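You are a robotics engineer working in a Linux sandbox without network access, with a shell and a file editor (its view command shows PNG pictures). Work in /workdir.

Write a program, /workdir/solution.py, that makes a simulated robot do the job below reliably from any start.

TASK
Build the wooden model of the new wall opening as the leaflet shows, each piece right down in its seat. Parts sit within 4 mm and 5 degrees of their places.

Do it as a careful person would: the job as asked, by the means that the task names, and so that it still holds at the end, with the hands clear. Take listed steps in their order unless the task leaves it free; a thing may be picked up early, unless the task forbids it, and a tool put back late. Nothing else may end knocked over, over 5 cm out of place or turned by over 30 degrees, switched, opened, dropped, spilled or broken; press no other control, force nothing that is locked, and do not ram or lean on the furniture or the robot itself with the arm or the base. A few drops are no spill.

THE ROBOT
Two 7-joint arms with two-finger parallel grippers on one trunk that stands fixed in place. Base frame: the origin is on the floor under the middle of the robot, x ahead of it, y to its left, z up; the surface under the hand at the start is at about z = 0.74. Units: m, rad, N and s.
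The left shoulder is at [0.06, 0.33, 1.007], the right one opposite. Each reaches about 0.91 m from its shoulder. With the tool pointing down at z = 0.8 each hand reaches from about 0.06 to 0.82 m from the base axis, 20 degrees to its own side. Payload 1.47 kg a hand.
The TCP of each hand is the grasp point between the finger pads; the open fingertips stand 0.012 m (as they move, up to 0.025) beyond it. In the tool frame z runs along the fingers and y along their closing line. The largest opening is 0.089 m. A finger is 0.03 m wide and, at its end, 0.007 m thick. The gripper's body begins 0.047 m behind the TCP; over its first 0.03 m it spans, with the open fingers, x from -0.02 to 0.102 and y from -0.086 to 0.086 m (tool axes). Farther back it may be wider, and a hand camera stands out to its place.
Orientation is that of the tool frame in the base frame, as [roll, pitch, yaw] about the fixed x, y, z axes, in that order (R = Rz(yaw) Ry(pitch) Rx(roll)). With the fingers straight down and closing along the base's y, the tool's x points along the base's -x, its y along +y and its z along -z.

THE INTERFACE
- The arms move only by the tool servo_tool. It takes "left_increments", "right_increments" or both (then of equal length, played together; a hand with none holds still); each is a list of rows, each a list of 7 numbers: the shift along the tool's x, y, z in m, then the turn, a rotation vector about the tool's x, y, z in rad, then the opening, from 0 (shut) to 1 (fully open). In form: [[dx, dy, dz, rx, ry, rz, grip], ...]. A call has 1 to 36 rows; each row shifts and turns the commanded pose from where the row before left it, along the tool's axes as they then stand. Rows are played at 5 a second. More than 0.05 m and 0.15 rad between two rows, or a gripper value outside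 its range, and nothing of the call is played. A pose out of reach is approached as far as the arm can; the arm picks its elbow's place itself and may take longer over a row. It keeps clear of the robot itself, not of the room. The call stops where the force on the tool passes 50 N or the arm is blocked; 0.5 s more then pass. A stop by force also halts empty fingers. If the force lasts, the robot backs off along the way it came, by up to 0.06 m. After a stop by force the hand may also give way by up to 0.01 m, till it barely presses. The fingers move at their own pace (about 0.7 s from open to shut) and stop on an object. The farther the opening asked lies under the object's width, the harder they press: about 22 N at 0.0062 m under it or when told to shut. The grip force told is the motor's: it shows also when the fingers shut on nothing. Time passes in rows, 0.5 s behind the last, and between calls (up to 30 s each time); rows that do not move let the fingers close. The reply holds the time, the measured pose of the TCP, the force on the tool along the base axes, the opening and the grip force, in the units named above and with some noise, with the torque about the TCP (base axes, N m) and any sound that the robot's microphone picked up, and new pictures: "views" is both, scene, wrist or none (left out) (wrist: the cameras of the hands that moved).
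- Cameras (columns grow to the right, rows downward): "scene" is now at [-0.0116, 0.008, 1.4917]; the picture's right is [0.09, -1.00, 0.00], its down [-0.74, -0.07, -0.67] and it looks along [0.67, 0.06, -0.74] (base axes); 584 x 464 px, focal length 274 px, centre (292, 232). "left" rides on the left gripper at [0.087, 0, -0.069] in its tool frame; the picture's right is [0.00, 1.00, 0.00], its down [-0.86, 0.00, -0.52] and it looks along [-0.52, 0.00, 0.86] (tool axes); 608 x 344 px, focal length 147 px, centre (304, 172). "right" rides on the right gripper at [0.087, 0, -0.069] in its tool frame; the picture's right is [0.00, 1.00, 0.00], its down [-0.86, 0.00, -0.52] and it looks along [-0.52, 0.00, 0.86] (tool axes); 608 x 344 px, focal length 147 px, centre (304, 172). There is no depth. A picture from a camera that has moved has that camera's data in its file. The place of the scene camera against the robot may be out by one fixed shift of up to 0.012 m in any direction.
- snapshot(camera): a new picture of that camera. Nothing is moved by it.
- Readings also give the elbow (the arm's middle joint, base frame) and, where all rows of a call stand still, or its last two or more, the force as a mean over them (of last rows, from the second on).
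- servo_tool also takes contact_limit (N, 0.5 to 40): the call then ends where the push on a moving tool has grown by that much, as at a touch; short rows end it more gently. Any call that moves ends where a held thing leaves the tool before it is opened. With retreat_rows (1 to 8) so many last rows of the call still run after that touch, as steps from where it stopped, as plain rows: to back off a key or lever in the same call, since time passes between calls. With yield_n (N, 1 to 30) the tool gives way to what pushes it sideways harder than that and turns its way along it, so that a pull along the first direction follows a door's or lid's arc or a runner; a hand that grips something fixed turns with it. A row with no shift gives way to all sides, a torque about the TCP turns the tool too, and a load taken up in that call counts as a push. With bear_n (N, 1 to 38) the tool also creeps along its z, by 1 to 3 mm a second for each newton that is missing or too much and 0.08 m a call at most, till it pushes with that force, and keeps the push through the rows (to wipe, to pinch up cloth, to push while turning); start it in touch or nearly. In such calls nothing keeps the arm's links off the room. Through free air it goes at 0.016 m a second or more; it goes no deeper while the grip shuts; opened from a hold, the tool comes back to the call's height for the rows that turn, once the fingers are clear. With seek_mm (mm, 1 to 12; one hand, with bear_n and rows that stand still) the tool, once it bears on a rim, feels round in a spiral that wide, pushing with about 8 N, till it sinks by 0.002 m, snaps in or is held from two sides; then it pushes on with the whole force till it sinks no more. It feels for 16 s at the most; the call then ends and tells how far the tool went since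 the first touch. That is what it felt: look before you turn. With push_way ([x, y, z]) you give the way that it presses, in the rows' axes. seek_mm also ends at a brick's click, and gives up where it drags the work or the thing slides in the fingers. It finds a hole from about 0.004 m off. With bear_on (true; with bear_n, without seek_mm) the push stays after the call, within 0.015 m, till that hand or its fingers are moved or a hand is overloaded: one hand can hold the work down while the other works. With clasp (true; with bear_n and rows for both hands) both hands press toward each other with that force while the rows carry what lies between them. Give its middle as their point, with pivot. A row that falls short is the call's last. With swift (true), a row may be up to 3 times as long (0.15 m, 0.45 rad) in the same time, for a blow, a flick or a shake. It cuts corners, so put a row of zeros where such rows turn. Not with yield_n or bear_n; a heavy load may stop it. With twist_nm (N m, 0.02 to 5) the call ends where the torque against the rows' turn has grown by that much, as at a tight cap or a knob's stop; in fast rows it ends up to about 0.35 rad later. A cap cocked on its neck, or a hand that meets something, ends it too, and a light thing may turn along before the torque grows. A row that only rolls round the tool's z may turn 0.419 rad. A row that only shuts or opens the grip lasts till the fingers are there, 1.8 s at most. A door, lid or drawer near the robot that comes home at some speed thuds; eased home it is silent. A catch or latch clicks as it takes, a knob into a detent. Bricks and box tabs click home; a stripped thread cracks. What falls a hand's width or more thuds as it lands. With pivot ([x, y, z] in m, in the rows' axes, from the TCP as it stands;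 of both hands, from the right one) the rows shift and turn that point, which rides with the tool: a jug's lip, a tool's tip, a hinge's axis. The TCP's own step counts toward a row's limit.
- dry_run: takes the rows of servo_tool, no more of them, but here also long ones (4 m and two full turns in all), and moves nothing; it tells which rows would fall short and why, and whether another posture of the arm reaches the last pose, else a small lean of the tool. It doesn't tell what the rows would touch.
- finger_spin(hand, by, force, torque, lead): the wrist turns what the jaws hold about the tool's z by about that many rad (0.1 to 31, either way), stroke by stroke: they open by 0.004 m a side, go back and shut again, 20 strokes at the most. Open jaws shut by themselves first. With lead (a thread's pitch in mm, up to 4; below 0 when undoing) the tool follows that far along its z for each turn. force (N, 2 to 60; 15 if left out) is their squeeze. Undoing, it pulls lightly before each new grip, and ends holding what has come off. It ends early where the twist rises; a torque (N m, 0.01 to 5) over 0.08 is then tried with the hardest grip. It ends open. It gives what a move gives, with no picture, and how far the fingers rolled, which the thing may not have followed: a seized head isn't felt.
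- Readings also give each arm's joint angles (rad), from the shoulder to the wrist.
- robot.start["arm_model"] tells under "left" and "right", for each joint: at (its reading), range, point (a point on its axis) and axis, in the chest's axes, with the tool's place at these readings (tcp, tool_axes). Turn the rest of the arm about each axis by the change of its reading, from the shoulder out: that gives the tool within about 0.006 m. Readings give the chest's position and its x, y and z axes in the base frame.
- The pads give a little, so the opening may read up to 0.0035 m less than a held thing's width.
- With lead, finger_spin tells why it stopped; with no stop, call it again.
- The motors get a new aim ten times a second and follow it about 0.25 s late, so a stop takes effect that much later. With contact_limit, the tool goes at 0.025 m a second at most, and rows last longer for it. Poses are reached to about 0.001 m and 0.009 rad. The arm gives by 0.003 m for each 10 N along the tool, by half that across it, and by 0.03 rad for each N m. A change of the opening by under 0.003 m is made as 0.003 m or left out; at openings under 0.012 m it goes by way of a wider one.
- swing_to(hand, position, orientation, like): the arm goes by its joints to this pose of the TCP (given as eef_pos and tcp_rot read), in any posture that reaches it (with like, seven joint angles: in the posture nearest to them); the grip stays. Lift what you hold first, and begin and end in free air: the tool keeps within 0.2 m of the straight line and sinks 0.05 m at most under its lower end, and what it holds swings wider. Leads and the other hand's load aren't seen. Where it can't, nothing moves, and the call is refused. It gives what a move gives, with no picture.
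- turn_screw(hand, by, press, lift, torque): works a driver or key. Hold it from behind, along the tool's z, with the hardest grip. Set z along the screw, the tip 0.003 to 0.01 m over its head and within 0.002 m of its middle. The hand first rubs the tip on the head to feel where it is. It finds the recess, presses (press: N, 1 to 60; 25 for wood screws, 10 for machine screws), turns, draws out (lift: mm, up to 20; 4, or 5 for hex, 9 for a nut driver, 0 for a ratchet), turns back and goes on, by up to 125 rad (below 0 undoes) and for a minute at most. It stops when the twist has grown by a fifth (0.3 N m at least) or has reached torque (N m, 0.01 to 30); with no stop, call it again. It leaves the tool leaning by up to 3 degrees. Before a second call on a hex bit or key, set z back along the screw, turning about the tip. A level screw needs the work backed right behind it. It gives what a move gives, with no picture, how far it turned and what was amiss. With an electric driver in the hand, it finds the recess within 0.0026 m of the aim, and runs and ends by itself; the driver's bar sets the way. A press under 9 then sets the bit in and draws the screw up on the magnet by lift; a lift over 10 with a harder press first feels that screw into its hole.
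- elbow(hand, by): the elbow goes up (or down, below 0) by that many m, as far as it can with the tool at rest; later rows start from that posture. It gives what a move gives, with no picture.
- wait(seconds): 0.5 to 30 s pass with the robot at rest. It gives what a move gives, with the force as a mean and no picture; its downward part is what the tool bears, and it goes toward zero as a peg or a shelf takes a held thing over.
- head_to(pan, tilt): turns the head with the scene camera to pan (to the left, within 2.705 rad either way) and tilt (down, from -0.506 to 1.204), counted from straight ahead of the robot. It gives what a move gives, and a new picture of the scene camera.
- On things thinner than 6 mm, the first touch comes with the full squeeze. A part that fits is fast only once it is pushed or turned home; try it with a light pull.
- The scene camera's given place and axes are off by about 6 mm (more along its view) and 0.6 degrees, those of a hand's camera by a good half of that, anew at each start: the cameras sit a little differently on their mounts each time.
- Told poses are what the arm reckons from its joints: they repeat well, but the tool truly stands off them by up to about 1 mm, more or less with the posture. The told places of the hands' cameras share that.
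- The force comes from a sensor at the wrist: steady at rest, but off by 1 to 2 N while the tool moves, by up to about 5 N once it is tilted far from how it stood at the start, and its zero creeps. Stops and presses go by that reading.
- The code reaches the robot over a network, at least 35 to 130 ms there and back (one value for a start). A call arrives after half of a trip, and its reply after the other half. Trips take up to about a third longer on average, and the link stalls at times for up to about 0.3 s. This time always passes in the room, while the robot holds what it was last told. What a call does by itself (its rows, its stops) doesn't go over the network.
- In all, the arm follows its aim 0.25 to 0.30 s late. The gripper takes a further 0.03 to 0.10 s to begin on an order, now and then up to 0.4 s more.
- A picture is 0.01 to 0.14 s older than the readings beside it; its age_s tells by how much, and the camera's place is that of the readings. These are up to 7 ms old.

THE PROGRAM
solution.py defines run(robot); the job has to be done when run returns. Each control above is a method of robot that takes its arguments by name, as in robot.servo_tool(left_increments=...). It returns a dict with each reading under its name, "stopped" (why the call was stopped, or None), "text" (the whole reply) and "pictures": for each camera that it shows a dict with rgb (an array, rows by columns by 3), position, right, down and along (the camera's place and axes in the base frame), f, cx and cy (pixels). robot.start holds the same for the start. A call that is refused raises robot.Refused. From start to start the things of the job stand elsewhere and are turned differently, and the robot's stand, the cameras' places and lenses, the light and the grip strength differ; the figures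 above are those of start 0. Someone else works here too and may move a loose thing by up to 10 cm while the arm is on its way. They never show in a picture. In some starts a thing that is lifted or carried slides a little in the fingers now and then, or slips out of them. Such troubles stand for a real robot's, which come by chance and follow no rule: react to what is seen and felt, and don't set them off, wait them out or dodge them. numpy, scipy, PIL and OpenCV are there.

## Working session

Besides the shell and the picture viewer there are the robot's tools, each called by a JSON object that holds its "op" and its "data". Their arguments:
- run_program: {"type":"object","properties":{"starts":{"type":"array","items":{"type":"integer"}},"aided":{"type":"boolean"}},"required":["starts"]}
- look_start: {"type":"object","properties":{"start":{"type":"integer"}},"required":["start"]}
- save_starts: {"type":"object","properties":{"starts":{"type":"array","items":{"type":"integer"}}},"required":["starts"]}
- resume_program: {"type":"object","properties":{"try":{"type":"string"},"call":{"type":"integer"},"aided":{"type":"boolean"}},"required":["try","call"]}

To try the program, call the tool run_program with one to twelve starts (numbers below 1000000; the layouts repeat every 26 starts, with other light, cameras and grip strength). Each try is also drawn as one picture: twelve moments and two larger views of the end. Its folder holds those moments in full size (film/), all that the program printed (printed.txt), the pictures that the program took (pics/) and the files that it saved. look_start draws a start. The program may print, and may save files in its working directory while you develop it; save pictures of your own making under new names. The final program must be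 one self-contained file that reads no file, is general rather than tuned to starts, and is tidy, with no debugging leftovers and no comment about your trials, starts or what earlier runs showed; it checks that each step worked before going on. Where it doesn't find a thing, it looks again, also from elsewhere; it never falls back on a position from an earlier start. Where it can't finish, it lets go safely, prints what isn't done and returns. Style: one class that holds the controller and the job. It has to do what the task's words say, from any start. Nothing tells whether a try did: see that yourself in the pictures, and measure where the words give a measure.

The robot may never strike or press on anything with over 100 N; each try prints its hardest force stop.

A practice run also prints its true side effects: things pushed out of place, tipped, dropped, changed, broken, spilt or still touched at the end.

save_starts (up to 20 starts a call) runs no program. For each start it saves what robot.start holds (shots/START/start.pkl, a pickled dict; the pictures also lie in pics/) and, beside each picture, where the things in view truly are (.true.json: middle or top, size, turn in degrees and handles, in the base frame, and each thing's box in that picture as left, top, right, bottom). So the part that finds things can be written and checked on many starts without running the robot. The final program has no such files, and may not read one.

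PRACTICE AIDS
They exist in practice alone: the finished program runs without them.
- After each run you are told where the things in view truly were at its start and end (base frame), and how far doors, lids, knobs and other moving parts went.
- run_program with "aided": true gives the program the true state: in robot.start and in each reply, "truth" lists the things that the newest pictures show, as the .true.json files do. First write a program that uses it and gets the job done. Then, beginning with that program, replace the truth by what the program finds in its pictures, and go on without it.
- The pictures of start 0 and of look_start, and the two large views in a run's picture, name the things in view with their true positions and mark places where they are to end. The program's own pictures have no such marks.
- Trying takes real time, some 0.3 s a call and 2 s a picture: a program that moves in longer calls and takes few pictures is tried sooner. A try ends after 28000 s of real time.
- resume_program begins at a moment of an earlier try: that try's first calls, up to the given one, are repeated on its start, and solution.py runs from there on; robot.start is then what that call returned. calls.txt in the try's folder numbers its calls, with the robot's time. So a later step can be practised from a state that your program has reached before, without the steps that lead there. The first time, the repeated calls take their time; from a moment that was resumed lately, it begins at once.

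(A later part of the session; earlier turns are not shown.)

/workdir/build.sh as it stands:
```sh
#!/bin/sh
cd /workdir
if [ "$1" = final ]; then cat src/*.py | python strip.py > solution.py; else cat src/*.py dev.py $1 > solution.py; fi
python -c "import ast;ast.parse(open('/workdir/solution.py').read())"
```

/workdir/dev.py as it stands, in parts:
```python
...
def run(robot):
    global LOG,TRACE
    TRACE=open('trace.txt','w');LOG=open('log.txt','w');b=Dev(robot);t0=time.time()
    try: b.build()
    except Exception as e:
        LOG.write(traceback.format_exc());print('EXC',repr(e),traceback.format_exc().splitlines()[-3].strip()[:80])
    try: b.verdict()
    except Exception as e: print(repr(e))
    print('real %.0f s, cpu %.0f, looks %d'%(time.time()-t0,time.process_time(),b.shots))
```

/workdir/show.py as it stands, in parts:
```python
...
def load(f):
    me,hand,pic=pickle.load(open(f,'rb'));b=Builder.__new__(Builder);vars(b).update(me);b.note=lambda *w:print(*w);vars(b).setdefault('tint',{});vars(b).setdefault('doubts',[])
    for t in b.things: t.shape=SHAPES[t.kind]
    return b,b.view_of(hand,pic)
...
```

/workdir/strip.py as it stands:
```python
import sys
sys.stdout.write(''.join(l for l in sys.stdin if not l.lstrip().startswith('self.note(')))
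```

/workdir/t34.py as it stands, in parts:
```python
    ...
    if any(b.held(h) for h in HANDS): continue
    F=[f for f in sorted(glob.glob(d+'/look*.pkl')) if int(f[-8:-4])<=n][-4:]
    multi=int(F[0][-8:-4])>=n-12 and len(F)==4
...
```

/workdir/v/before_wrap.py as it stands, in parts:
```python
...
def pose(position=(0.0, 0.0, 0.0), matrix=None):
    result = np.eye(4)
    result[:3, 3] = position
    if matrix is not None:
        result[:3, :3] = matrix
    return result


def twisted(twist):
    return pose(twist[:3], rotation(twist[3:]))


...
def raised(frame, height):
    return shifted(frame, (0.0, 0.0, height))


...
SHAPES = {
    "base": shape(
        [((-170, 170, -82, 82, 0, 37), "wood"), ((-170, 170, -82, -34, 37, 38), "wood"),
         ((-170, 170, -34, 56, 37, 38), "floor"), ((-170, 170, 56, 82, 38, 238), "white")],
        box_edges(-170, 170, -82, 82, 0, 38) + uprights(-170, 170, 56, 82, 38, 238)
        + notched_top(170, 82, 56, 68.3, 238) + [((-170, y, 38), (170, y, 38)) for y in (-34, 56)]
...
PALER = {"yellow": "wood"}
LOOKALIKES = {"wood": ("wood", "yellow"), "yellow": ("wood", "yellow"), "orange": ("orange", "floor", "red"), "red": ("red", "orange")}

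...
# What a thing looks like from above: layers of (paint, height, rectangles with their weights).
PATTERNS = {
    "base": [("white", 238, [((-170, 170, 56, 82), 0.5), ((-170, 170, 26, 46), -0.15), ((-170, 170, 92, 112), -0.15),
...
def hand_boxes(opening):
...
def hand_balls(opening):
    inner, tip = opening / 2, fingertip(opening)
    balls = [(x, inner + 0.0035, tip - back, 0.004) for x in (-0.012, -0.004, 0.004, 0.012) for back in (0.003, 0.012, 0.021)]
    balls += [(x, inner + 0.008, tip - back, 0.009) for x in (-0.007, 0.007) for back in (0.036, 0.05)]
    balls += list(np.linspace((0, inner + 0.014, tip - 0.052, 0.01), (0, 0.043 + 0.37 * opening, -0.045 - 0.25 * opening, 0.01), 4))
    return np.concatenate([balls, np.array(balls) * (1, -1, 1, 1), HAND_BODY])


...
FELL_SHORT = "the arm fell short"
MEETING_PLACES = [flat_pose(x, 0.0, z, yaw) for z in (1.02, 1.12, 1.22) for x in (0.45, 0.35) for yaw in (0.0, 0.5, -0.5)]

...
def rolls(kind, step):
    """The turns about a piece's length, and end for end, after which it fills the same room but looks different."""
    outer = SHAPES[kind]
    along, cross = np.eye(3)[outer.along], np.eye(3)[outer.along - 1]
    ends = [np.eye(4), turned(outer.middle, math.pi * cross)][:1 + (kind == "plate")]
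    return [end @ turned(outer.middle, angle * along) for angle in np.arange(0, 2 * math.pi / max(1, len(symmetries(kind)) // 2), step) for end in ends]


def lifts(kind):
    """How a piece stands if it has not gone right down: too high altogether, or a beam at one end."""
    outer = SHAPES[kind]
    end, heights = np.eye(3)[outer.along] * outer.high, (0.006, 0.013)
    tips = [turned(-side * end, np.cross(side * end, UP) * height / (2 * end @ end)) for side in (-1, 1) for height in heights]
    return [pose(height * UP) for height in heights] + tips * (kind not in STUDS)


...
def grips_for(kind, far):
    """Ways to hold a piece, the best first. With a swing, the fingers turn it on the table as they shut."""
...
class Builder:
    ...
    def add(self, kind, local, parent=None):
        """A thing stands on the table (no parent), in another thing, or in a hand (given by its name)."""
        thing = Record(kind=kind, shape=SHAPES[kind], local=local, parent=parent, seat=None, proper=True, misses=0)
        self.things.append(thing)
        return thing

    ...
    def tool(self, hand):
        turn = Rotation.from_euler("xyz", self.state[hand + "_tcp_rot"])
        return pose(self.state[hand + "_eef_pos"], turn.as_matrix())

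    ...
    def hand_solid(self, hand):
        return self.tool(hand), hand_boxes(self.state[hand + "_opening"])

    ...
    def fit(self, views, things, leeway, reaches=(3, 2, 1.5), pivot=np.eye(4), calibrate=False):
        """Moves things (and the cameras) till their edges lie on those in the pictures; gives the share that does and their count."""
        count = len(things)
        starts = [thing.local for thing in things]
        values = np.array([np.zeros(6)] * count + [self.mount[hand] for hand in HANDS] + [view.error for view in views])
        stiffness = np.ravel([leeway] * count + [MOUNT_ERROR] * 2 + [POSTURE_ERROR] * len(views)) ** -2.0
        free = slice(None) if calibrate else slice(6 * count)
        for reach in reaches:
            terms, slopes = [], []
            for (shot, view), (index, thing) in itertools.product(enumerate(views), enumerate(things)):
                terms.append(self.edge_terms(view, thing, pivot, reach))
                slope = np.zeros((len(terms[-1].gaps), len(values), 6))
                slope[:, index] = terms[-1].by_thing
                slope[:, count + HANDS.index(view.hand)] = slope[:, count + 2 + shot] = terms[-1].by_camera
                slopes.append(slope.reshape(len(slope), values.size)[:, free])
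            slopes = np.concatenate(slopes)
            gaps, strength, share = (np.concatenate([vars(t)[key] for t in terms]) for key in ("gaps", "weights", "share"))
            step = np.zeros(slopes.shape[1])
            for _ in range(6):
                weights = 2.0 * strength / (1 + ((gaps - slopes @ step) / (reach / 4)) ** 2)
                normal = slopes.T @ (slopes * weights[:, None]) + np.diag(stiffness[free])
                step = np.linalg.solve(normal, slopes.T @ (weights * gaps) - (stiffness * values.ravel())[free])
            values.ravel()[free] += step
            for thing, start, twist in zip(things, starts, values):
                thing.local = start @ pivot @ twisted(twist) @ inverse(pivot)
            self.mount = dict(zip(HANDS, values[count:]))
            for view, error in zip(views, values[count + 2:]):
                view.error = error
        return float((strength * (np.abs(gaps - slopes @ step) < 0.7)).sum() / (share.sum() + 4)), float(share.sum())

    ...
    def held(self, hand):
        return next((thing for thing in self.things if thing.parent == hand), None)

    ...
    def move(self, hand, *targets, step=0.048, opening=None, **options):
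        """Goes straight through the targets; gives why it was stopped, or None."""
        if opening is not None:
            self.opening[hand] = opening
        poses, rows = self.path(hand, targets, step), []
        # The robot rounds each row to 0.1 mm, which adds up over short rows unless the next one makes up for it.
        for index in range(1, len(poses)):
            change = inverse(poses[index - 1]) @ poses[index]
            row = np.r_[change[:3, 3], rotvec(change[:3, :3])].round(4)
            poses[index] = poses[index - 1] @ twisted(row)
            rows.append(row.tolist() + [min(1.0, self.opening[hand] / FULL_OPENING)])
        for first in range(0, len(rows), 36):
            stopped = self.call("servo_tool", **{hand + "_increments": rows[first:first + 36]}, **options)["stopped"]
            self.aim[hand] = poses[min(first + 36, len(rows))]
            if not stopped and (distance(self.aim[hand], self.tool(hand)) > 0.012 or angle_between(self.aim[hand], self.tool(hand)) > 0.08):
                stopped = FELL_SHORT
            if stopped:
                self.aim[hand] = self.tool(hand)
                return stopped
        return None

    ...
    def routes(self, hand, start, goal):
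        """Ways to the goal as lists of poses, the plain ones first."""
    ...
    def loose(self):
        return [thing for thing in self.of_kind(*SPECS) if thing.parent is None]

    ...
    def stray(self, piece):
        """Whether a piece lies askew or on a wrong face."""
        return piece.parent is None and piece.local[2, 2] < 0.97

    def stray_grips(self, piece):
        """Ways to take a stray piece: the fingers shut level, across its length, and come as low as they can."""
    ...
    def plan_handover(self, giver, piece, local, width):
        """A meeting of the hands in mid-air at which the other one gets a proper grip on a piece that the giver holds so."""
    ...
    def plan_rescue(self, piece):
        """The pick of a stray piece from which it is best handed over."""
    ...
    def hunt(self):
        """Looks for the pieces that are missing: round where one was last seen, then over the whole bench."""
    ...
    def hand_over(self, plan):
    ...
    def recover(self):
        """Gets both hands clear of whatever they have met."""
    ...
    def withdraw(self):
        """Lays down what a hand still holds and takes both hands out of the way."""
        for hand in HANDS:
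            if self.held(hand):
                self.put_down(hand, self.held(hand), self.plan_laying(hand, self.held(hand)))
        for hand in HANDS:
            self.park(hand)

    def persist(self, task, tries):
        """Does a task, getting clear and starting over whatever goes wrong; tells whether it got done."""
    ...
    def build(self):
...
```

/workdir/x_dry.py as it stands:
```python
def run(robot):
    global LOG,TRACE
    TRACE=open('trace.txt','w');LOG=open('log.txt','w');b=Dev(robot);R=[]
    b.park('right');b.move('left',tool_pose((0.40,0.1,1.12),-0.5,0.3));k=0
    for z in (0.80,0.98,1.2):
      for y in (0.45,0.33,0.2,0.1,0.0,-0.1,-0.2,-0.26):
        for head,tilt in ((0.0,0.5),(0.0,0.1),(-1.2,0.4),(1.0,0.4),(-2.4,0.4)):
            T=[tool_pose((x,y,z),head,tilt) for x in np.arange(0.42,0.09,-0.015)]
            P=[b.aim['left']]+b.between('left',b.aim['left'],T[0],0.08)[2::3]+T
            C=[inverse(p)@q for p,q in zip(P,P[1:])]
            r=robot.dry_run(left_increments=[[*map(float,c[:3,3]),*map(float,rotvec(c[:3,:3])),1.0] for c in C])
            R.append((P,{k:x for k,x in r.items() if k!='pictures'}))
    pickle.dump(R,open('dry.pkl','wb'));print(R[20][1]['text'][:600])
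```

```bash
cd /workdir && export OMP_NUM_THREADS=1 OPENBLAS_NUM_THREADS=1 && cat > t36.py <<'E'
# equivalence of two builds on a stand-in robot: t36.py OLD NEW part
import sys,glob,pickle,numpy as np,types,io,contextlib,time,dis
from scipy.spatial.transform import Rotation as R
def mod(p):
    m=types.ModuleType('m');exec(compile(open(p).read(),p,'exec'),vars(m));return m
A,B=mod(sys.argv[1]),mod(sys.argv[2]);part=int(sys.argv[3])
def same(a,b):
    if isinstance(a,types.SimpleNamespace): return same(vars(a),vars(b))
    if isinstance(a,dict): return a.keys()==b.keys() and all(same(a[k],b[k]) for k in a)
    if isinstance(a,(list,tuple)): return len(a)==len(b) and all(same(x,y) for x,y in zip(a,b))
    if isinstance(a,str) or a is None: return a==b
    a,b=np.asarray(a),np.asarray(b)
    return a.shape==b.shape and (np.array_equal(a,b) if a.dtype.kind in 'US' else np.allclose(a,b,atol=1.1e-4))
if part==0:
    print('consts',[same(getattr(A,k),getattr(B,k)) for k in ('SHAPES','PATTERNS','BOARD','MEETING_PLACES','LOOKALIKES')],
      all(same(A.grips_for(k,f),B.grips_for(k,f)) and same(A.lifts(k),B.lifts(k)) and same(A.rolls(k,.7),B.rolls(k,.7)) for k in A.SPECS for f in (False,True)),same(A.hand_balls(.03),B.hand_balls(.03)),same(A.hand_boxes(.03),B.hand_boxes(.03)))
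class Stop(BaseException): pass
class Fake:
    Refused=KeyError
    def __init__(s,state,pics,limit): s.st=dict(state);s.pics=pics;s.log=[];s.limit=limit;s.k=0
    def tick(s,a):
        s.log.append(a)
        if len(s.log)>=s.limit: raise Stop
    def swing_to(s,**a): s.tick(a);return dict(s.st,stopped=None)
    def servo_tool(s,**a):
        s.tick(a);h='left' if 'left_increments' in a else 'right'
        T=A.pose(s.st[h+'_eef_pos'],R.from_euler('xyz',s.st[h+'_tcp_rot']).as_matrix())
        for r in a[h+'_increments']: T=T@A.twisted(np.array(r[:6]))
        s.st[h+'_eef_pos']=T[:3,3].tolist();s.st[h+'_tcp_rot']=R.from_matrix(T[:3,:3]).as_euler('xyz').tolist()
        if r[6]: s.st[h+'_opening']=r[6]*.089
        elif s.st[h+'_opening']>.0329 or s.st[h+'_opening']>.02 and s.w<.02: s.st[h+'_opening']=s.w
        out=dict(s.st,stopped=None)
        if 'views' in a: out['pictures']={h:s.pics[min(s.k,len(s.pics)-1)]};s.k+=1
        return out
def trial(M,run,n,limit,w,code):
    F=sorted(glob.glob('runs/'+run+'/look*.pkl'));i=[int(f[-8:-4]) for f in F].index(n)
    me=pickle.load(open(F[i],'rb'))[0];pics=[pickle.load(open(f,'rb'))[2] for f in F[i+(code!='b.persist(b.work,2)' or n>20):i+14]]
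    b=M.Builder.__new__(M.Builder);vars(b).update(me);b.robot=Fake(me['state'],pics,limit);b.robot.w=w
    for t in b.things: t.shape=M.SHAPES[t.kind]
    o=io.StringIO()
    with contextlib.redirect_stdout(o):
        try: exec(code,dict(vars(M),b=b))
        except Stop: pass
    return b.robot.log,o.getvalue(),[t.local for t in b.things]
W='b.persist(b.work,2)';first=lambda r:int(sorted(glob.glob('runs/'+r+'/look*.pkl'))[0][-8:-4])
C=[('025_start71',first('025_start71'),45,.026,W),('025_start52',first('025_start52'),40,.01,W),('025_start69',81,50,.018,'b.last_seen=np.array([.48,-.28,.75]);'+W),
   ('025_start69',87,40,.018,W),('025_start69',96,40,.01,W),('025_start59',366,40,.01,W),('025_start71',207,40,.026,W),('025_start69',105,12,.01,'b.recover();b.withdraw()'),
   ('025_start59',429,30,.01,'b.build()'),('025_start64',38,30,.032,W)]
seen=set()
def tr(f,e,a):
    if f.f_code.co_filename==sys.argv[2]:
        seen.add(f.f_lineno);return tr
for c in C[part::2]:
    t=time.time();a=trial(A,*c);sys.settrace(tr);b=trial(B,*c);sys.settrace(None)
    print(c[:2],same(a,b),len(a[0]),len(b[0]),repr(b[1][:170]),'%.0fs'%(time.time()-t),flush=True)
pickle.dump(seen,open('v/cov%d.pkl'%part,'wb'))
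E
(timeout 560 python t36.py v/before_wrap.py solution.py 0 & timeout 560 python t36.py v/before_wrap.py solution.py 1; wait) 2>&1 | cut -c1-260
```

```text
consts [True, True, True, True, True] True True True
('025_start71', 5) True 45 45 'Trouble: the fingers missed the plate.\n' 80s
('025_start52', 5) True 40 40 'Trouble: the fingers missed the plate.\n' 97s
('025_start69', 87) True 40 40 'Trouble: the fingers missed the jack.\n' 47s
('025_start59', 366) True 40 40 'Trouble: the joist is not down in its seat.\n' 27s
('025_start69', 105) True 9 9 '' 1s
('025_start69', 81) True 50 50 '' 107s
Traceback (most recent call last):
  File "/workdir/t36.py", line 54, in <module>
    t=time.time();a=trial(A,*c);sys.settrace(tr);b=trial(B,*c);sys.settrace(None)
                    ~~~~~^^^^^^
  File "/workdir/t36.py", line 36, in trial
    F=sorted(glob.glob('runs/'+run+'/look*.pkl'));i=[int(f[-8:-4]) for f in F].index(n)
                                                    ~~~~~~~~~~~~~~~~~~~~~~~~~~~~~~~~^^^
ValueError: 96 is not in list
('025_start64', 38) True 30 30 '' 170s
```

```bash
cd /workdir && export OMP_NUM_THREADS=1 OPENBLAS_NUM_THREADS=1 && cp v/cov1.pkl v/covA.pkl && python - <<'E'
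s=open('t36.py').read()
i=s.index("C=[");j=s.index("seen=set()")
s=s[:i]+'''C=[('025_start69',95,30,.01,W),('025_start71',207,30,.026,W),('025_start59',429,25,.01,'b.build()'),('025_start69',81,12,.018,'b.last_seen=np.array([.48,-.28,.75]);b.hunt()'),
 ('025_start71',first('025_start71'),30,.032,W),('025_start69',105,14,.01,'b.hand_over(b.plan_handover("right",b.held("right"),b.held("right").local,.018))')]
'''+s[j:]
open('t36.py','w').write(s)
E
(timeout 560 python t36.py v/before_wrap.py solution.py 0 & timeout 560 python t36.py v/before_wrap.py solution.py 1; wait) 2>&1 | cut -c1-260
python - <<'E'
import pickle,difflib,dis,builtins,ast
seen=set().union(*[pickle.load(open('v/cov%s.pkl'%k,'rb')) for k in '01A'])
old=set(open('v/before_wrap.py').read().splitlines());src=open('solution.py').read();new=src.splitlines()
start=[i for i,l in enumerate(new) if l.startswith('class Builder')][0]
for i,l in enumerate(new,1):
    if i>start and l not in old and i not in seen and l.strip() and not l.strip().startswith(('"""','#','def ')): print('not covered',i,l.strip()[:110])
g={};exec(src,g)
def walk(c):
    for x in dis.get_instructions(c):
        if x.opname=='LOAD_GLOBAL' and x.argval not in g and not hasattr(builtins,x.argval): print('undefined',x.argval,c.co_name)
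    for k in c.co_consts:
        if hasattr(k,'co_code'): walk(k)
walk(compile(src,'s','exec'))
import re
for n in list(g)+list(vars(g['Builder'])):
    if not n.startswith('__') and len(re.findall(r'\b'+n+r'\b',src))<2: print('unused',n)
for f in ast.walk(ast.parse(src)):
    if isinstance(f,ast.FunctionDef):
        st={x.id for x in ast.walk(f) if isinstance(x,ast.Name) and isinstance(x.ctx,ast.Store)}|{a.arg for a in f.args.args};ld={x.id for x in ast.walk(f) if isinstance(x,ast.Name) and isinstance(x.ctx,ast.Load)}
        if st-ld-{'_','self'}: print('unused local',f.name,st-ld)
E
```

```text
consts [True, True, True, True, True] True True True
('025_start69', 95) True 18 18 'Trouble: the jack is not in the right hand as it should be.\nTrouble: the jack is not in the right hand as it should be.\n' 3s
('025_start71', 207) True 17 17 'Trouble: no long within reach.\nTrouble: the fingers missed the long.\n' 9s
('025_start69', 81) True 8 8 '' 14s
('025_start69', 105) True 10 10 '' 1s
('025_start59', 429) True 25 25 '' 25s
('025_start71', 5) True 30 30 '' 77s
not covered 1014 level = end[2, 3] + chance.uniform(0, 1) ** 2 * (height - end[2, 3])
not covered 1015 ends.append([self.within_reach(hand, side, level), self.within_reach(hand, side, height)])
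not covered 1130 way_up = [carried(raised(tool, height), HAND_BODY) for height in (-depth, 0.04, 0.08)]
not covered 1131 if self.gaps(np.concatenate(way_up), body).min() > 0.004:
not covered 1132 cost = 100 * (0.012 - depth) + 10 * abs(along) + 2 * (abs(share) == 1)
not covered 1133 result.append(Record(cost=cost, tool=inverse(frame) @ raised(tool, -depth), proper=False,
not covered 1134 width=width, swing=np.eye(4), opening=opening))
not covered 1136 return sorted(result, key=COST)
not covered 1378 picks = [Record(cost=grip.cost + self.pick_cost(hand, piece, grip, obstacles), hand=hand, piece=piece,
not covered 1379 grip=grip) for grip in self.stray_grips(piece) for hand in HANDS]
not covered 1380 for pick in sorted(picks, key=COST)[:60]:
not covered 1382 meeting = self.plan_handover(pick.hand, piece, inverse(pick.grip.tool), pick.grip.width)
not covered 1383 pick.cost += min(3 * DETOUR, meeting.cost)
not covered 1384 best = min(best, pick, key=COST)
not covered 1416 (0.56, 0.04, 1.09, -1.9, 0.3), (0.50, 0.14, 1.09, 1.35, 0.3))
not covered 1515 if not self.search(views + self.bench_views(), thing, least=0.45):
unused run
```

```bash
cd /workdir && export OMP_NUM_THREADS=1 OPENBLAS_NUM_THREADS=1 && python - <<'E'
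import sys
sys.argv=['x','v/before_wrap.py','solution.py','1']
s=open('t36.py').read();exec(s[:s.index("W='b.persist")])
code='''p=[t for t in b.loose() if b.stray(t)][0];r=b.plan_rescue(p);b.robot.log+=[r.cost,r.hand,r.grip,b.stray_grips(p),list(b.routes("right",b.aim["right"],raised(b.aim["right"],.05)))[-3:]]'''
a,b=trial(A,'025_start69',89,9,.01,code),trial(B,'025_start69',89,9,.01,code);print(same(a,b),a[0][:2],len(a[0][3]))
E
grep -n -i -E "note|debug|truth|start [0-9]|run [0-9]|open\(" solution.py | grep -v opening | head; grep -n "#" solution.py | cut -c1-140 | head -40; cp solution.py v/final_1.py
```

```text
True [np.float64(2.9182324902914707), 'right'] 40
24:# Frames are 4 x 4 matrices.
121:# Shapes are given in mm, from the middle of a thing's underside. A box is (x0, x1, y0, y1, z0, z1).
190:# The leaflet leans on a stand: half its width, the depth of its foot, and how far back and up its top edge is.
230:# Paints against the table's colour, as logarithms: red / green and blue / green, how these two change with
231:# the brightness, their spreads, and the least brightness.
241:# What a paint turns into under glare, and the paints that a piece of each paint can't be told from.
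257:# What a thing looks like from above: layers of (paint, height, rectangles with their weights).
274:# How far a pose may be off before a fit: shifts (m) and turns (rad) along the thing's own axes.
382:# The hand as balls (x, y, z, radius) in the tool frame, and the ways to hold the pieces.
388:# The forearm as balls: ahead of the wrist, to its left, radius.
405:# Width between the fingers, the piece's axis across them, how deep it sinks into its seat, what it meets there.
414:# The leaflet's steps in their order: each piece with its seat in the model's frame.
419:# Where a piece is tried around its seat, and how far it may have slid down between the pads.
422:# How much wider than a piece the fingers open to take it and to let it go.
424:# What the planner charges for an extra move of a thing, and for a seat that can't be served.
426:# When to give up: after so many troubles, so many moves for one seat, or so many seconds.
521:    # ---- what is where
562:    # ---- seeing
836:        # A piece may never have left the rack, or may have fallen into its seat.
859:    # ---- moving
973:        # The robot rounds each row to 0.1 mm, which adds up over short rows unless the next one makes up for it.
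1093:    # ---- planning
1410:    # ---- finding things
1534:        # What has been found at the same place again from all round is there, whatever this one picture shows.
1572:    # ---- handling
1770:        # A piece that has slid down between the pads is home sooner than expected.
1797:    # ---- the job
1858:        # The joists lie on top of everything else, so they sit right only if the rest still does.
```

{"op": "run_program", "data": {"starts": [105,107,108,109,112,114,120,122,125,127,128,129]}}

```text
start 105: the program ran to its end; ended at 744 s after 337 calls; force stops 0; side effects: none; picture: runs/026_start105/film.png
truly, at the start (base frame, m): model floor and wall middle [0.702, -0.066, 0.859], turned -88.0 degrees; long model stud middle [0.719, -0.364, 0.849], turned -91.0 degrees; long model stud middle [0.721, -0.3, 0.849], turned -91.0 degrees; long model stud middle [0.663, -0.363, 0.849], turned -91.0 degrees; long model stud middle [0.665, -0.299, 0.849], turned -91.0 degrees; model jack stud middle [0.607, -0.362, 0.814], turned -91.0 degrees; model jack stud middle [0.609, -0.298, 0.814], turned -91.0 degrees; short model stud middle [0.551, -0.361, 0.771], turned -91.0 degrees; short model stud middle [0.553, -0.297, 0.771], turned -91.0 degrees; short model stud middle [0.497, -0.296, 0.771], turned -91.0 degrees; model header middle [0.536, 0.458, 0.754], turned -144.0 degrees; model top plate middle [0.541, -0.065, 0.756], turned -104.0 degrees; model joist middle [0.421, 0.31, 0.751], turned -24.0 degrees; model joist middle [0.353, 0.068, 0.751], turned 78.0 degrees; model joist middle [0.594, 0.19, 0.751], turned -27.0 degrees; model joist middle [0.565, 0.3, 0.751], turned 69.0 degrees
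truly, at the end (base frame, m): model floor and wall middle [0.702, -0.066, 0.859], turned -88.0 degrees; long model stud middle [0.654, -0.156, 0.849], turned -88.0 degrees; long model stud middle [0.655, -0.213, 0.849], turned -89.0 degrees; long model stud middle [0.649, 0.021, 0.849], turned -88.0 degrees; long model stud middle [0.648, 0.078, 0.849], turned -88.0 degrees; model jack stud middle [0.65, 0.007, 0.814], turned -88.0 degrees; model jack stud middle [0.654, -0.143, 0.814], turned -88.0 degrees; short model stud middle [0.653, -0.116, 0.927], turned -88.0 degrees; model header middle [0.651, -0.068, 0.898], turned 92.0 degrees; model top plate middle [0.651, -0.067, 0.962], turned -89.0 degrees; model joist middle [0.71, -0.201, 0.975], turned 92.0 degrees; model joist middle [0.705, -0.093, 0.975], turned 91.0 degrees; model joist middle [0.703, 0.015, 0.975], turned -89.0 degrees; model joist middle [0.705, -0.039, 0.975], turned 91.0 degrees; model joist middle [0.708, -0.147, 0.975], turned 91.0 degrees; model joist middle [0.702, 0.069, 0.975], turned 91.0 degrees
The model is built.

start 107: the program ran to its end; ended at 791 s after 379 calls; force stops 0; side effects: none; picture: runs/026_start107/film.png
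truly, at the start (base frame, m): model floor and wall middle [0.619, -0.104, 0.859], turned 84.0 degrees; long model stud middle [0.798, -0.436, 0.849], turned -91.0 degrees; long model stud middle [0.8, -0.372, 0.849], turned -91.0 degrees; long model stud middle [0.742, -0.435, 0.849], turned -91.0 degrees; long model stud middle [0.744, -0.371, 0.849], turned -91.0 degrees; model jack stud middle [0.686, -0.434, 0.814], turned -91.0 degrees; model jack stud middle [0.688, -0.37, 0.814], turned -91.0 degrees; short model stud middle [0.63, -0.433, 0.771], turned -91.0 degrees; short model stud middle [0.632, -0.369, 0.771], turned -91.0 degrees; short model stud middle [0.576, -0.367, 0.771], turned -91.0 degrees; model header middle [0.86, -0.077, 0.754], turned -89.0 degrees; model top plate middle [0.429, -0.154, 0.756], turned -100.0 degrees; model joist middle [0.517, 0.101, 0.751], turned -91.0 degrees; model joist middle [0.527, 0.153, 0.751], turned -89.0 degrees; model joist middle [0.582, 0.187, 0.751], turned 87.0 degrees; model joist middle [0.437, 0.205, 0.751], turned -72.0 degrees
truly, at the end (base frame, m): model floor and wall middle [0.39, -0.103, 0.859], turned 84.0 degrees; long model stud middle [0.424, -0.253, 0.849], turned -96.0 degrees; long model stud middle [0.457, 0.035, 0.849], turned -96.0 degrees; long model stud middle [0.431, -0.197, 0.849], turned -96.0 degrees; long model stud middle [0.45, -0.021, 0.849], turned -96.0 degrees; model jack stud middle [0.449, -0.034, 0.814], turned 84.0 degrees; model jack stud middle [0.432, -0.184, 0.814], turned -96.0 degrees; short model stud middle [0.435, -0.158, 0.927], turned -96.0 degrees; short model stud middle [0.446, -0.062, 0.927], turned -96.0 degrees; short model stud middle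 [0.44, -0.11, 0.927], turned -96.0 degrees; model header middle [0.44, -0.11, 0.898], turned 84.0 degrees; model top plate middle [0.441, -0.109, 0.961], turned 84.0 degrees; model joist middle [0.403, 0.031, 0.975], turned -96.0 degrees; model joist middle [0.389, -0.076, 0.975], turned -97.0 degrees; model joist middle [0.397, -0.023, 0.975], turned 84.0 degrees; model joist middle [0.377, -0.183, 0.975], turned -96.0 degrees
Trouble: the joist slipped out of the left hand.
The model is built.

start 108: the program ran to its end; ended at 851 s after 412 calls; force stops 0; side effects: none; picture: runs/026_start108/film.png
truly, at the start (base frame, m): model floor and wall middle [0.853, -0.118, 0.859], turned 38.0 degrees; long model stud middle [0.721, -0.497, 0.849], turned -112.0 degrees; long model stud middle [0.745, -0.438, 0.849], turned -112.0 degrees; long model stud middle [0.669, -0.476, 0.849], turned -112.0 degrees; long model stud middle [0.694, -0.417, 0.849], turned -112.0 degrees; model jack stud middle [0.618, -0.455, 0.814], turned -112.0 degrees; model jack stud middle [0.642, -0.396, 0.814], turned -112.0 degrees; short model stud middle [0.566, -0.434, 0.771], turned -112.0 degrees; short model stud middle [0.59, -0.374, 0.771], turned -112.0 degrees; short model stud middle [0.538, -0.353, 0.771], turned -112.0 degrees; model header middle [0.731, 0.207, 0.754], turned -89.0 degrees; model top plate middle [0.447, -0.172, 0.756], turned 140.0 degrees; model joist middle [0.526, 0.283, 0.751], turned 80.0 degrees; model joist middle [0.571, 0.145, 0.751], turned 89.0 degrees; model joist middle [0.558, -0.002, 0.751], turned -98.0 degrees; model joist middle [0.514, 0.199, 0.751], turned -110.0 degrees
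truly, at the end (base frame, m): model floor and wall middle [0.465, -0.097, 0.859], turned 37.0 degrees; long model stud middle [0.566, -0.085, 0.849], turned -143.0 degrees; long model stud middle [0.379, -0.225, 0.849], turned -143.0 degrees; long model stud middle [0.425, -0.191, 0.849], turned -143.0 degrees; long model stud middle [0.611, -0.051, 0.849], turned -143.0 degrees; model jack stud middle [0.555, -0.092, 0.814], turned 37.0 degrees; model jack stud middle [0.435, -0.182, 0.814], turned 37.0 degrees; short model stud middle [0.534, -0.11, 0.927], turned -143.0 degrees; short model stud middle [0.457, -0.167, 0.927], turned -143.0 degrees; short model stud middle [0.496, -0.138, 0.927], turned -143.0 degrees; model header middle [0.496, -0.138, 0.898], turned 37.0 degrees; model top plate middle [0.496, -0.138, 0.961], turned 37.0 degrees; model joist middle [0.398, -0.143, 0.975], turned 37.0 degrees; model joist middle [0.571, -0.013, 0.975], turned 37.0 degrees; model joist middle [0.442, -0.111, 0.975], turned -143.0 degrees; model joist middle [0.355, -0.175, 0.975], turned -143.0 degrees
The model is built.

start 109: the program ran to its end; ended at 882 s after 413 calls; force stops 0; side effects: none; picture: runs/026_start109/film.png
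truly, at the start (base frame, m): model floor and wall middle [0.637, -0.098, 0.859], turned -92.0 degrees; long model stud middle [0.766, -0.375, 0.849], turned -89.0 degrees; long model stud middle [0.765, -0.311, 0.849], turned -89.0 degrees; long model stud middle [0.71, -0.375, 0.849], turned -89.0 degrees; long model stud middle [0.709, -0.311, 0.849], turned -89.0 degrees; model jack stud middle [0.654, -0.376, 0.814], turned -89.0 degrees; model jack stud middle [0.653, -0.312, 0.814], turned -89.0 degrees; short model stud middle [0.598, -0.377, 0.771], turned -89.0 degrees; short model stud middle [0.597, -0.313, 0.771], turned -89.0 degrees; short model stud middle [0.541, -0.314, 0.771], turned -89.0 degrees; model header middle [0.693, 0.248, 0.754], turned 103.0 degrees; model top plate middle [0.439, -0.136, 0.756], turned -82.0 degrees; model joist middle [0.52, 0.137, 0.751], turned 78.0 degrees; model joist middle [0.566, 0.229, 0.751], turned -109.0 degrees; model joist middle [0.407, 0.338, 0.751], turned 24.0 degrees; model joist middle [0.585, 0.347, 0.751], turned -146.0 degrees
truly, at the end (base frame, m): model floor and wall middle [0.423, -0.005, 0.859], turned -92.0 degrees; long model stud middle [0.379, 0.142, 0.849], turned -93.0 degrees; long model stud middle [0.367, -0.148, 0.849], turned -92.0 degrees; long model stud middle [0.377, 0.085, 0.849], turned -92.0 degrees; long model stud middle [0.369, -0.091, 0.849], turned -92.0 degrees; model jack stud middle [0.376, 0.072, 0.814], turned -93.0 degrees; model jack stud middle [0.37, -0.077, 0.814], turned -93.0 degrees; model header middle [0.373, -0.004, 0.898], turned 88.0 degrees; model top plate middle [0.373, -0.003, 0.961], turned -93.0 degrees; model joist middle [0.421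, -0.14, 0.975], turned -92.0 degrees; model joist middle [0.431, 0.075, 0.975], turned 88.0 degrees; model joist middle [0.433, 0.13, 0.975], turned -92.0 degrees; model joist middle [0.424, -0.086, 0.975], turned 88.0 degrees; model joist middle [0.428, 0.022, 0.975], turned -92.0 degrees; model joist middle [0.426, -0.032, 0.975], turned -92.0 degrees; blue faucet cartridge middle [0.337, 0.792, 0.796], turned -90.0 degrees
The model is built.

start 112: the program ran to its end; ended at 778 s after 362 calls; force stops 0; side effects: none; picture: runs/026_start112/film.png
truly, at the start (base frame, m): model floor and wall middle [0.619, -0.087, 0.859], turned -89.0 degrees; long model stud middle [0.777, -0.402, 0.849], turned -83.0 degrees; long model stud middle [0.769, -0.339, 0.849], turned -83.0 degrees; long model stud middle [0.722, -0.409, 0.849], turned -83.0 degrees; long model stud middle [0.714, -0.346, 0.849], turned -83.0 degrees; model jack stud middle [0.666, -0.416, 0.814], turned -83.0 degrees; model jack stud middle [0.658, -0.352, 0.814], turned -83.0 degrees; short model stud middle [0.61, -0.423, 0.771], turned -83.0 degrees; short model stud middle [0.603, -0.359, 0.771], turned -83.0 degrees; short model stud middle [0.547, -0.366, 0.771], turned -83.0 degrees; model header middle [0.684, 0.221, 0.754], turned -97.0 degrees; model top plate middle [0.491, -0.084, 0.756], turned -88.0 degrees; model joist middle [0.401, -0.039, 0.751], turned 7.0 degrees; model joist middle [0.487, 0.17, 0.751], turned 123.0 degrees; model joist middle [0.388, 0.41, 0.751], turned 50.0 degrees; model joist middle [0.522, 0.29, 0.751], turned 54.0 degrees
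truly, at the end (base frame, m): model floor and wall middle [0.422, -0.07, 0.859], turned -90.0 degrees; long model stud middle [0.372, 0.074, 0.849], turned -90.0 degrees; long model stud middle [0.371, -0.215, 0.849], turned -90.0 degrees; long model stud middle [0.372, 0.018, 0.849], turned -90.0 degrees; long model stud middle [0.371, -0.158, 0.849], turned -90.0 degrees; model jack stud middle [0.372, 0.005, 0.814], turned -90.0 degrees; model jack stud middle [0.371, -0.145, 0.814], turned -90.0 degrees; short model stud middle [0.372, -0.071, 0.927], turned -90.0 degrees; short model stud middle [0.372, -0.023, 0.927], turned -90.0 degrees; model header middle [0.372, -0.071, 0.898], turned -90.0 degrees; model top plate middle [0.372, -0.072, 0.961], turned -90.0 degrees; model joist middle [0.425, -0.206, 0.975], turned -89.0 degrees; model joist middle [0.426, -0.098, 0.975], turned 91.0 degrees; model joist middle [0.425, -0.152, 0.975], turned 91.0 degrees; model joist middle [0.426, -0.044, 0.975], turned 91.0 degrees; model joist middle [0.426, 0.01, 0.975], turned 91.0 degrees
The model is built.

start 114: the program ran to its end; ended at 1474 s after 684 calls; force stops 0; side effects: none; picture: runs/026_start114/film.png
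truly, at the start (base frame, m): model floor and wall middle [0.791, 0.029, 0.859], turned 85.0 degrees; long model stud middle [0.704, -0.293, 0.849], turned -87.0 degrees; long model stud middle [0.701, -0.229, 0.849], turned -87.0 degrees; long model stud middle [0.648, -0.295, 0.849], turned -87.0 degrees; long model stud middle [0.645, -0.232, 0.849], turned -87.0 degrees; model jack stud middle [0.592, -0.298, 0.814], turned -87.0 degrees; model jack stud middle [0.589, -0.234, 0.814], turned -87.0 degrees; short model stud middle [0.536, -0.3, 0.771], turned -87.0 degrees; short model stud middle [0.533, -0.236, 0.771], turned -87.0 degrees; short model stud middle [0.477, -0.239, 0.771], turned -87.0 degrees; model header middle [0.686, 0.363, 0.754], turned -96.0 degrees; model top plate middle [0.501, -0.142, 0.756], turned 179.0 degrees; model joist middle [0.529, 0.23, 0.751], turned -82.0 degrees; model joist middle [0.538, -0.04, 0.751], turned 165.0 degrees; model joist middle [0.396, 0.514, 0.751], turned -154.0 degrees; model joist middle [0.552, 0.357, 0.751], turned -16.0 degrees
truly, at the end (base frame, m): model floor and wall middle [0.393, 0.001, 0.859], turned 84.0 degrees; long model stud middle [0.454, 0.083, 0.849], turned -96.0 degrees; long model stud middle [0.46, 0.139, 0.849], turned -96.0 degrees; long model stud middle [0.434, -0.093, 0.849], turned -96.0 degrees; long model stud middle [0.427, -0.149, 0.849], turned -96.0 degrees; model jack stud middle [0.435, -0.079, 0.814], turned 84.0 degrees; model jack stud middle [0.451, 0.07, 0.814], turned 83.0 degrees; short model stud middle [0.45, 0.043, 0.927], turned -97.0 degrees; model header middle [0.445, -0.004, 0.898], turned 84.0 degrees; model top plate middle [0.445, -0.005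, 0.962], turned 83.0 degrees; model joist middle [0.407, 0.135, 0.975], turned -97.0 degrees; model joist middle [0.393, 0.028, 0.975], turned 83.0 degrees; model joist middle [0.401, 0.081, 0.975], turned 83.0 degrees; model joist middle [0.387, -0.026, 0.975], turned -97.0 degrees; model joist middle [0.377, -0.133, 0.975], turned 83.0 degrees; model joist middle [0.382, -0.08, 0.975], turned 83.0 degrees
Trouble: the header is not down in its seat.
Trouble: the header is not down in its seat.
Trouble: the joist is not down in its seat.
Trouble: the joist is not down in its seat.
The model is built.

start 120: the program ran to its end; ended at 693 s after 308 calls; force stops 0; side effects: none; picture: runs/026_start120/film.png
truly, at the start (base frame, m): model floor and wall middle [0.616, 0.046, 0.859], turned -90.0 degrees; long model stud middle [0.791, -0.339, 0.849], turned -104.0 degrees; long model stud middle [0.807, -0.277, 0.849], turned -104.0 degrees; long model stud middle [0.737, -0.325, 0.849], turned -104.0 degrees; long model stud middle [0.752, -0.263, 0.849], turned -104.0 degrees; model jack stud middle [0.682, -0.312, 0.814], turned -104.0 degrees; model jack stud middle [0.698, -0.25, 0.814], turned -104.0 degrees; short model stud middle [0.628, -0.298, 0.771], turned -104.0 degrees; short model stud middle [0.644, -0.236, 0.771], turned -104.0 degrees; short model stud middle [0.589, -0.223, 0.771], turned -104.0 degrees; model header middle [0.687, 0.383, 0.754], turned -95.0 degrees; model top plate middle [0.435, -0.106, 0.756], turned -74.0 degrees; model joist middle [0.525, 0.26, 0.751], turned -92.0 degrees; model joist middle [0.599, 0.353, 0.751], turned 164.0 degrees; model joist middle [0.464, 0.344, 0.751], turned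 67.0 degrees; model joist middle [0.435, 0.175, 0.751], turned -98.0 degrees
truly, at the end (base frame, m): model floor and wall middle [0.616, 0.046, 0.859], turned -90.0 degrees; long model stud middle [0.566, -0.099, 0.849], turned -90.0 degrees; long model stud middle [0.565, 0.191, 0.849], turned -90.0 degrees; long model stud middle [0.566, -0.043, 0.849], turned -90.0 degrees; long model stud middle [0.565, 0.133, 0.849], turned -90.0 degrees; model jack stud middle [0.565, 0.121, 0.814], turned -90.0 degrees; model jack stud middle [0.566, -0.029, 0.814], turned -90.0 degrees; short model stud middle [0.566, -0.004, 0.927], turned -89.0 degrees; model header middle [0.566, 0.044, 0.898], turned 90.0 degrees; model top plate middle [0.566, 0.046, 0.961], turned -90.0 degrees; model joist middle [0.618, 0.181, 0.975], turned -90.0 degrees; model joist middle [0.62, 0.019, 0.975], turned 90.0 degrees; model joist middle [0.621, -0.089, 0.975], turned -90.0 degrees; model joist middle [0.62, -0.036, 0.975], turned 90.0 degrees; model joist middle [0.619, 0.073, 0.975], turned -90.0 degrees; model joist middle [0.62, 0.127, 0.975], turned -90.0 degrees
The model is built.

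start 122: the program ran to its end; ended at 889 s after 406 calls; force stops 0; side effects: none; picture: runs/026_start122/film.png
truly, at the start (base frame, m): model floor and wall middle [0.595, -0.092, 0.859], turned -87.0 degrees; long model stud middle [0.757, -0.421, 0.849], turned -93.0 degrees; long model stud middle [0.759, -0.357, 0.849], turned -93.0 degrees; long model stud middle [0.701, -0.418, 0.849], turned -93.0 degrees; long model stud middle [0.703, -0.354, 0.849], turned -93.0 degrees; model jack stud middle [0.645, -0.416, 0.814], turned -93.0 degrees; model jack stud middle [0.647, -0.352, 0.814], turned -93.0 degrees; short model stud middle [0.589, -0.413, 0.771], turned -93.0 degrees; short model stud middle [0.592, -0.349, 0.771], turned -93.0 degrees; short model stud middle [0.536, -0.347, 0.771], turned -93.0 degrees; model header middle [0.643, 0.237, 0.754], turned -78.0 degrees; model top plate middle [0.784, -0.103, 0.756], turned 102.0 degrees; model joist middle [0.468, -0.143, 0.751], turned 3.0 degrees; model joist middle [0.545, 0.188, 0.751], turned 133.0 degrees; model joist middle [0.852, 0.094, 0.751], turned -87.0 degrees; model joist middle [0.4, 0.254, 0.751], turned 109.0 degrees
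truly, at the end (base frame, m): model floor and wall middle [0.352, -0.01, 0.859], turned -86.0 degrees; long model stud middle [0.292, 0.132, 0.849], turned -86.0 degrees; long model stud middle [0.311, -0.158, 0.849], turned -86.0 degrees; long model stud middle [0.295, 0.075, 0.849], turned -86.0 degrees; long model stud middle [0.307, -0.101, 0.849], turned -86.0 degrees; model jack stud middle [0.297, 0.062, 0.814], turned -86.0 degrees; model jack stud middle [0.306, -0.088, 0.814], turned -86.0 degrees; model header middle [0.301, -0.013, 0.898], turned -86.0 degrees; model top plate middle [0.301, -0.012, 0.961], turned -86.0 degrees; model joist middle [0.354, 0.018, 0.975], turned -86.0 degrees; model joist middle [0.365, -0.143, 0.975], turned -86.0 degrees; model joist middle [0.357, -0.036, 0.975], turned 94.0 degrees; model joist middle [0.35, 0.072, 0.975], turned 94.0 degrees; model joist middle [0.346, 0.126, 0.975], turned -86.0 degrees; model joist middle [0.36, -0.09, 0.975], turned -86.0 degrees; blue faucet cartridge middle [0.337, 0.792, 0.796], turned -90.0 degrees
The model is built.

start 125: the program ran to its end; ended at 848 s after 408 calls; force stops 0; side effects: none; picture: runs/026_start125/film.png
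truly, at the start (base frame, m): model floor and wall middle [0.741, -0.14, 0.859], turned -88.0 degrees; long model stud middle [0.705, -0.421, 0.849], turned -84.0 degrees; long model stud middle [0.698, -0.357, 0.849], turned -84.0 degrees; long model stud middle [0.649, -0.426, 0.849], turned -84.0 degrees; long model stud middle [0.643, -0.362, 0.849], turned -84.0 degrees; model jack stud middle [0.593, -0.432, 0.814], turned -84.0 degrees; model jack stud middle [0.587, -0.368, 0.814], turned -84.0 degrees; short model stud middle [0.538, -0.437, 0.771], turned -84.0 degrees; short model stud middle [0.531, -0.373, 0.771], turned -84.0 degrees; short model stud middle [0.476, -0.379, 0.771], turned -84.0 degrees; model header middle [0.741, 0.18, 0.754], turned -98.0 degrees; model top plate middle [0.597, -0.091, 0.756], turned -81.0 degrees; model joist middle [0.477, 0.081, 0.751], turned 10.0 degrees; model joist middle [0.62, 0.111, 0.751], turned -101.0 degrees; model joist middle [0.469, -0.043, 0.751], turned 105.0 degrees; model joist middle [0.603, 0.214, 0.751], turned -80.0 degrees
truly, at the end (base frame, m): model floor and wall middle [0.741, -0.14, 0.859], turned -88.0 degrees; long model stud middle [0.695, -0.286, 0.849], turned -88.0 degrees; long model stud middle [0.693, -0.229, 0.849], turned -88.0 degrees; long model stud middle [0.687, 0.004, 0.849], turned -88.0 degrees; long model stud middle [0.689, -0.053, 0.849], turned -88.0 degrees; model jack stud middle [0.693, -0.216, 0.814], turned -88.0 degrees; model jack stud middle [0.689, -0.066, 0.814], turned -88.0 degrees; model header middle [0.691, -0.14, 0.898], turned -88.0 degrees; model top plate middle [0.691, -0.141, 0.961], turned -88.0 degrees; model joist middle [0.744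, -0.113, 0.975], turned -88.0 degrees; model joist middle [0.742, -0.058, 0.975], turned -89.0 degrees; model joist middle [0.745, -0.166, 0.975], turned 91.0 degrees; model joist middle [0.748, -0.221, 0.975], turned -88.0 degrees; model joist middle [0.748, -0.275, 0.975], turned 91.0 degrees; model joist middle [0.74, -0.005, 0.975], turned -89.0 degrees; blue faucet cartridge middle [0.387, 0.742, 0.796], turned -90.0 degrees
Trouble: the joist is not down in its seat.
The model is built.

start 127: the program ran to its end; ended at 946 s after 449 calls; force stops 0; side effects: none; picture: runs/026_start127/film.png
truly, at the start (base frame, m): model floor and wall middle [0.753, -0.086, 0.859], turned -38.0 degrees; long model stud middle [0.658, -0.382, 0.849], turned -88.0 degrees; long model stud middle [0.656, -0.318, 0.849], turned -88.0 degrees; long model stud middle [0.602, -0.384, 0.849], turned -88.0 degrees; long model stud middle [0.6, -0.32, 0.849], turned -88.0 degrees; model jack stud middle [0.546, -0.386, 0.814], turned -88.0 degrees; model jack stud middle [0.544, -0.322, 0.814], turned -88.0 degrees; short model stud middle [0.49, -0.387, 0.771], turned -88.0 degrees; short model stud middle [0.488, -0.323, 0.771], turned -88.0 degrees; short model stud middle [0.432, -0.325, 0.771], turned -88.0 degrees; model header middle [0.684, 0.255, 0.754], turned -86.0 degrees; model top plate middle [0.423, -0.112, 0.756], turned -122.0 degrees; model joist middle [0.392, 0.123, 0.751], turned 0.0 degrees; model joist middle [0.584, 0.208, 0.751], turned -91.0 degrees; model joist middle [0.424, 0.339, 0.751], turned -127.0 degrees; model joist middle [0.555, 0.144, 0.751], turned -92.0 degrees
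truly, at the end (base frame, m): model floor and wall middle [0.638, -0.066, 0.859], turned -35.0 degrees; long model stud middle [0.729, -0.189, 0.849], turned -35.0 degrees; long model stud middle [0.683, -0.157, 0.849], turned -35.0 degrees; long model stud middle [0.49, -0.025, 0.849], turned -35.0 degrees; long model stud middle [0.537, -0.057, 0.849], turned -34.0 degrees; model jack stud middle [0.671, -0.149, 0.814], turned -35.0 degrees; model jack stud middle [0.547, -0.064, 0.814], turned -35.0 degrees; short model stud middle [0.571, -0.08, 0.927], turned -35.0 degrees; short model stud middle [0.65, -0.134, 0.927], turned -34.0 degrees; short model stud middle [0.611, -0.107, 0.927], turned -35.0 degrees; model header middle [0.611, -0.107, 0.898], turned -34.0 degrees; model top plate middle [0.61, -0.107, 0.961], turned -35.0 degrees; model joist middle [0.529, 0.013, 0.975], turned -34.0 degrees; model joist middle [0.618, -0.048, 0.975], turned -34.0 degrees; model joist middle [0.574, -0.016, 0.975], turned -34.0 degrees; model joist middle [0.663, -0.078, 0.975], turned -34.0 degrees
The model is built.

start 128: the program ran to its end; ended at 1086 s after 516 calls; force stops 0; side effects: none; picture: runs/026_start128/film.png
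truly, at the start (base frame, m): model floor and wall middle [0.766, 0.007, 0.859], turned -179.0 degrees; long model stud middle [0.65, -0.319, 0.849], turned -117.0 degrees; long model stud middle [0.679, -0.262, 0.849], turned -117.0 degrees; long model stud middle [0.6, -0.294, 0.849], turned -117.0 degrees; long model stud middle [0.629, -0.237, 0.849], turned -117.0 degrees; model jack stud middle [0.55, -0.269, 0.814], turned -117.0 degrees; model jack stud middle [0.579, -0.212, 0.814], turned -117.0 degrees; short model stud middle [0.5, -0.244, 0.771], turned -117.0 degrees; short model stud middle [0.529, -0.186, 0.771], turned -117.0 degrees; short model stud middle [0.479, -0.161, 0.771], turned -117.0 degrees; model header middle [0.665, 0.367, 0.754], turned -94.0 degrees; model top plate middle [0.449, 0.095, 0.756], turned 82.0 degrees; model joist middle [0.549, 0.467, 0.751], turned 90.0 degrees; model joist middle [0.59, 0.221, 0.751], turned 156.0 degrees; model joist middle [0.52, 0.322, 0.751], turned -82.0 degrees; model joist middle [0.527, 0.369, 0.751], turned -79.0 degrees
truly, at the end (base frame, m): model floor and wall middle [0.474, 0.036, 0.859], turned -179.0 degrees; long model stud middle [0.385, 0.084, 0.849], turned 1.0 degrees; long model stud middle [0.328, 0.083, 0.849], turned 1.0 degrees; long model stud middle [0.562, 0.087, 0.849], turned 1.0 degrees; long model stud middle [0.618, 0.089, 0.849], turned 1.0 degrees; model jack stud middle [0.548, 0.088, 0.814], turned -179.0 degrees; short model stud middle [0.427, 0.085, 0.927], turned 1.0 degrees; short model stud middle [0.522, 0.086, 0.927], turned 1.0 degrees; short model stud middle [0.474, 0.085, 0.927], turned 1.0 degrees; model header middle [0.474, 0.086, 0.898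], turned -179.0 degrees; model top plate middle [0.473, 0.086, 0.962], turned -179.0 degrees; model joist middle [0.501, 0.033, 0.975], turned 1.0 degrees; model joist middle [0.339, 0.029, 0.975], turned 1.0 degrees; model joist middle [0.555, 0.033, 0.975], turned -179.0 degrees; model joist middle [0.609, 0.035, 0.975], turned -179.0 degrees; model joist middle [0.447, 0.032, 0.975], turned 1.0 degrees
The model is built.

start 129: the program ran to its end; ended at 838 s after 409 calls; force stops 0; side effects: none; picture: runs/026_start129/film.png
truly, at the start (base frame, m): model floor and wall middle [0.614, -0.036, 0.859], turned -94.0 degrees; long model stud middle [0.796, -0.402, 0.849], turned -102.0 degrees; long model stud middle [0.809, -0.34, 0.849], turned -102.0 degrees; long model stud middle [0.741, -0.39, 0.849], turned -102.0 degrees; long model stud middle [0.754, -0.328, 0.849], turned -102.0 degrees; model jack stud middle [0.686, -0.379, 0.814], turned -102.0 degrees; model jack stud middle [0.7, -0.316, 0.814], turned -102.0 degrees; short model stud middle [0.631, -0.367, 0.771], turned -102.0 degrees; short model stud middle [0.645, -0.304, 0.771], turned -102.0 degrees; short model stud middle [0.59, -0.293, 0.771], turned -102.0 degrees; model header middle [0.684, 0.273, 0.754], turned -94.0 degrees; model top plate middle [0.364, -0.131, 0.756], turned 125.0 degrees; model joist middle [0.624, 0.437, 0.751], turned 100.0 degrees; model joist middle [0.822, 0.02, 0.751], turned -9.0 degrees; model joist middle [0.366, 0.12, 0.751], turned -85.0 degrees; model joist middle [0.496, 0.266, 0.751], turned -61.0 degrees
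truly, at the end (base frame, m): model floor and wall middle [0.35, 0.001, 0.859], turned -93.0 degrees; long model stud middle [0.292, -0.142, 0.849], turned -93.0 degrees; long model stud middle [0.309, 0.148, 0.849], turned 87.0 degrees; long model stud middle [0.296, -0.085, 0.849], turned -93.0 degrees; long model stud middle [0.306, 0.091, 0.849], turned -93.0 degrees; model jack stud middle [0.296, -0.071, 0.814], turned -93.0 degrees; model jack stud middle [0.304, 0.079, 0.814], turned -93.0 degrees; short model stud middle [0.298, -0.045, 0.927], turned -93.0 degrees; short model stud middle [0.304, 0.05, 0.927], turned -93.0 degrees; model header middle [0.301, 0.003, 0.898], turned -93.0 degrees; model top plate middle [0.3, 0.001, 0.962], turned -93.0 degrees; model joist middle [0.362, 0.134, 0.975], turned 88.0 degrees; model joist middle [0.347, -0.135, 0.975], turned -92.0 degrees; model joist middle [0.356, 0.026, 0.975], turned -92.0 degrees; model joist middle [0.353, -0.028, 0.975], turned -92.0 degrees; model joist middle [0.35, -0.082, 0.975], turned -92.0 degrees
Trouble: the joist is not down in its seat.
The model is built.
```

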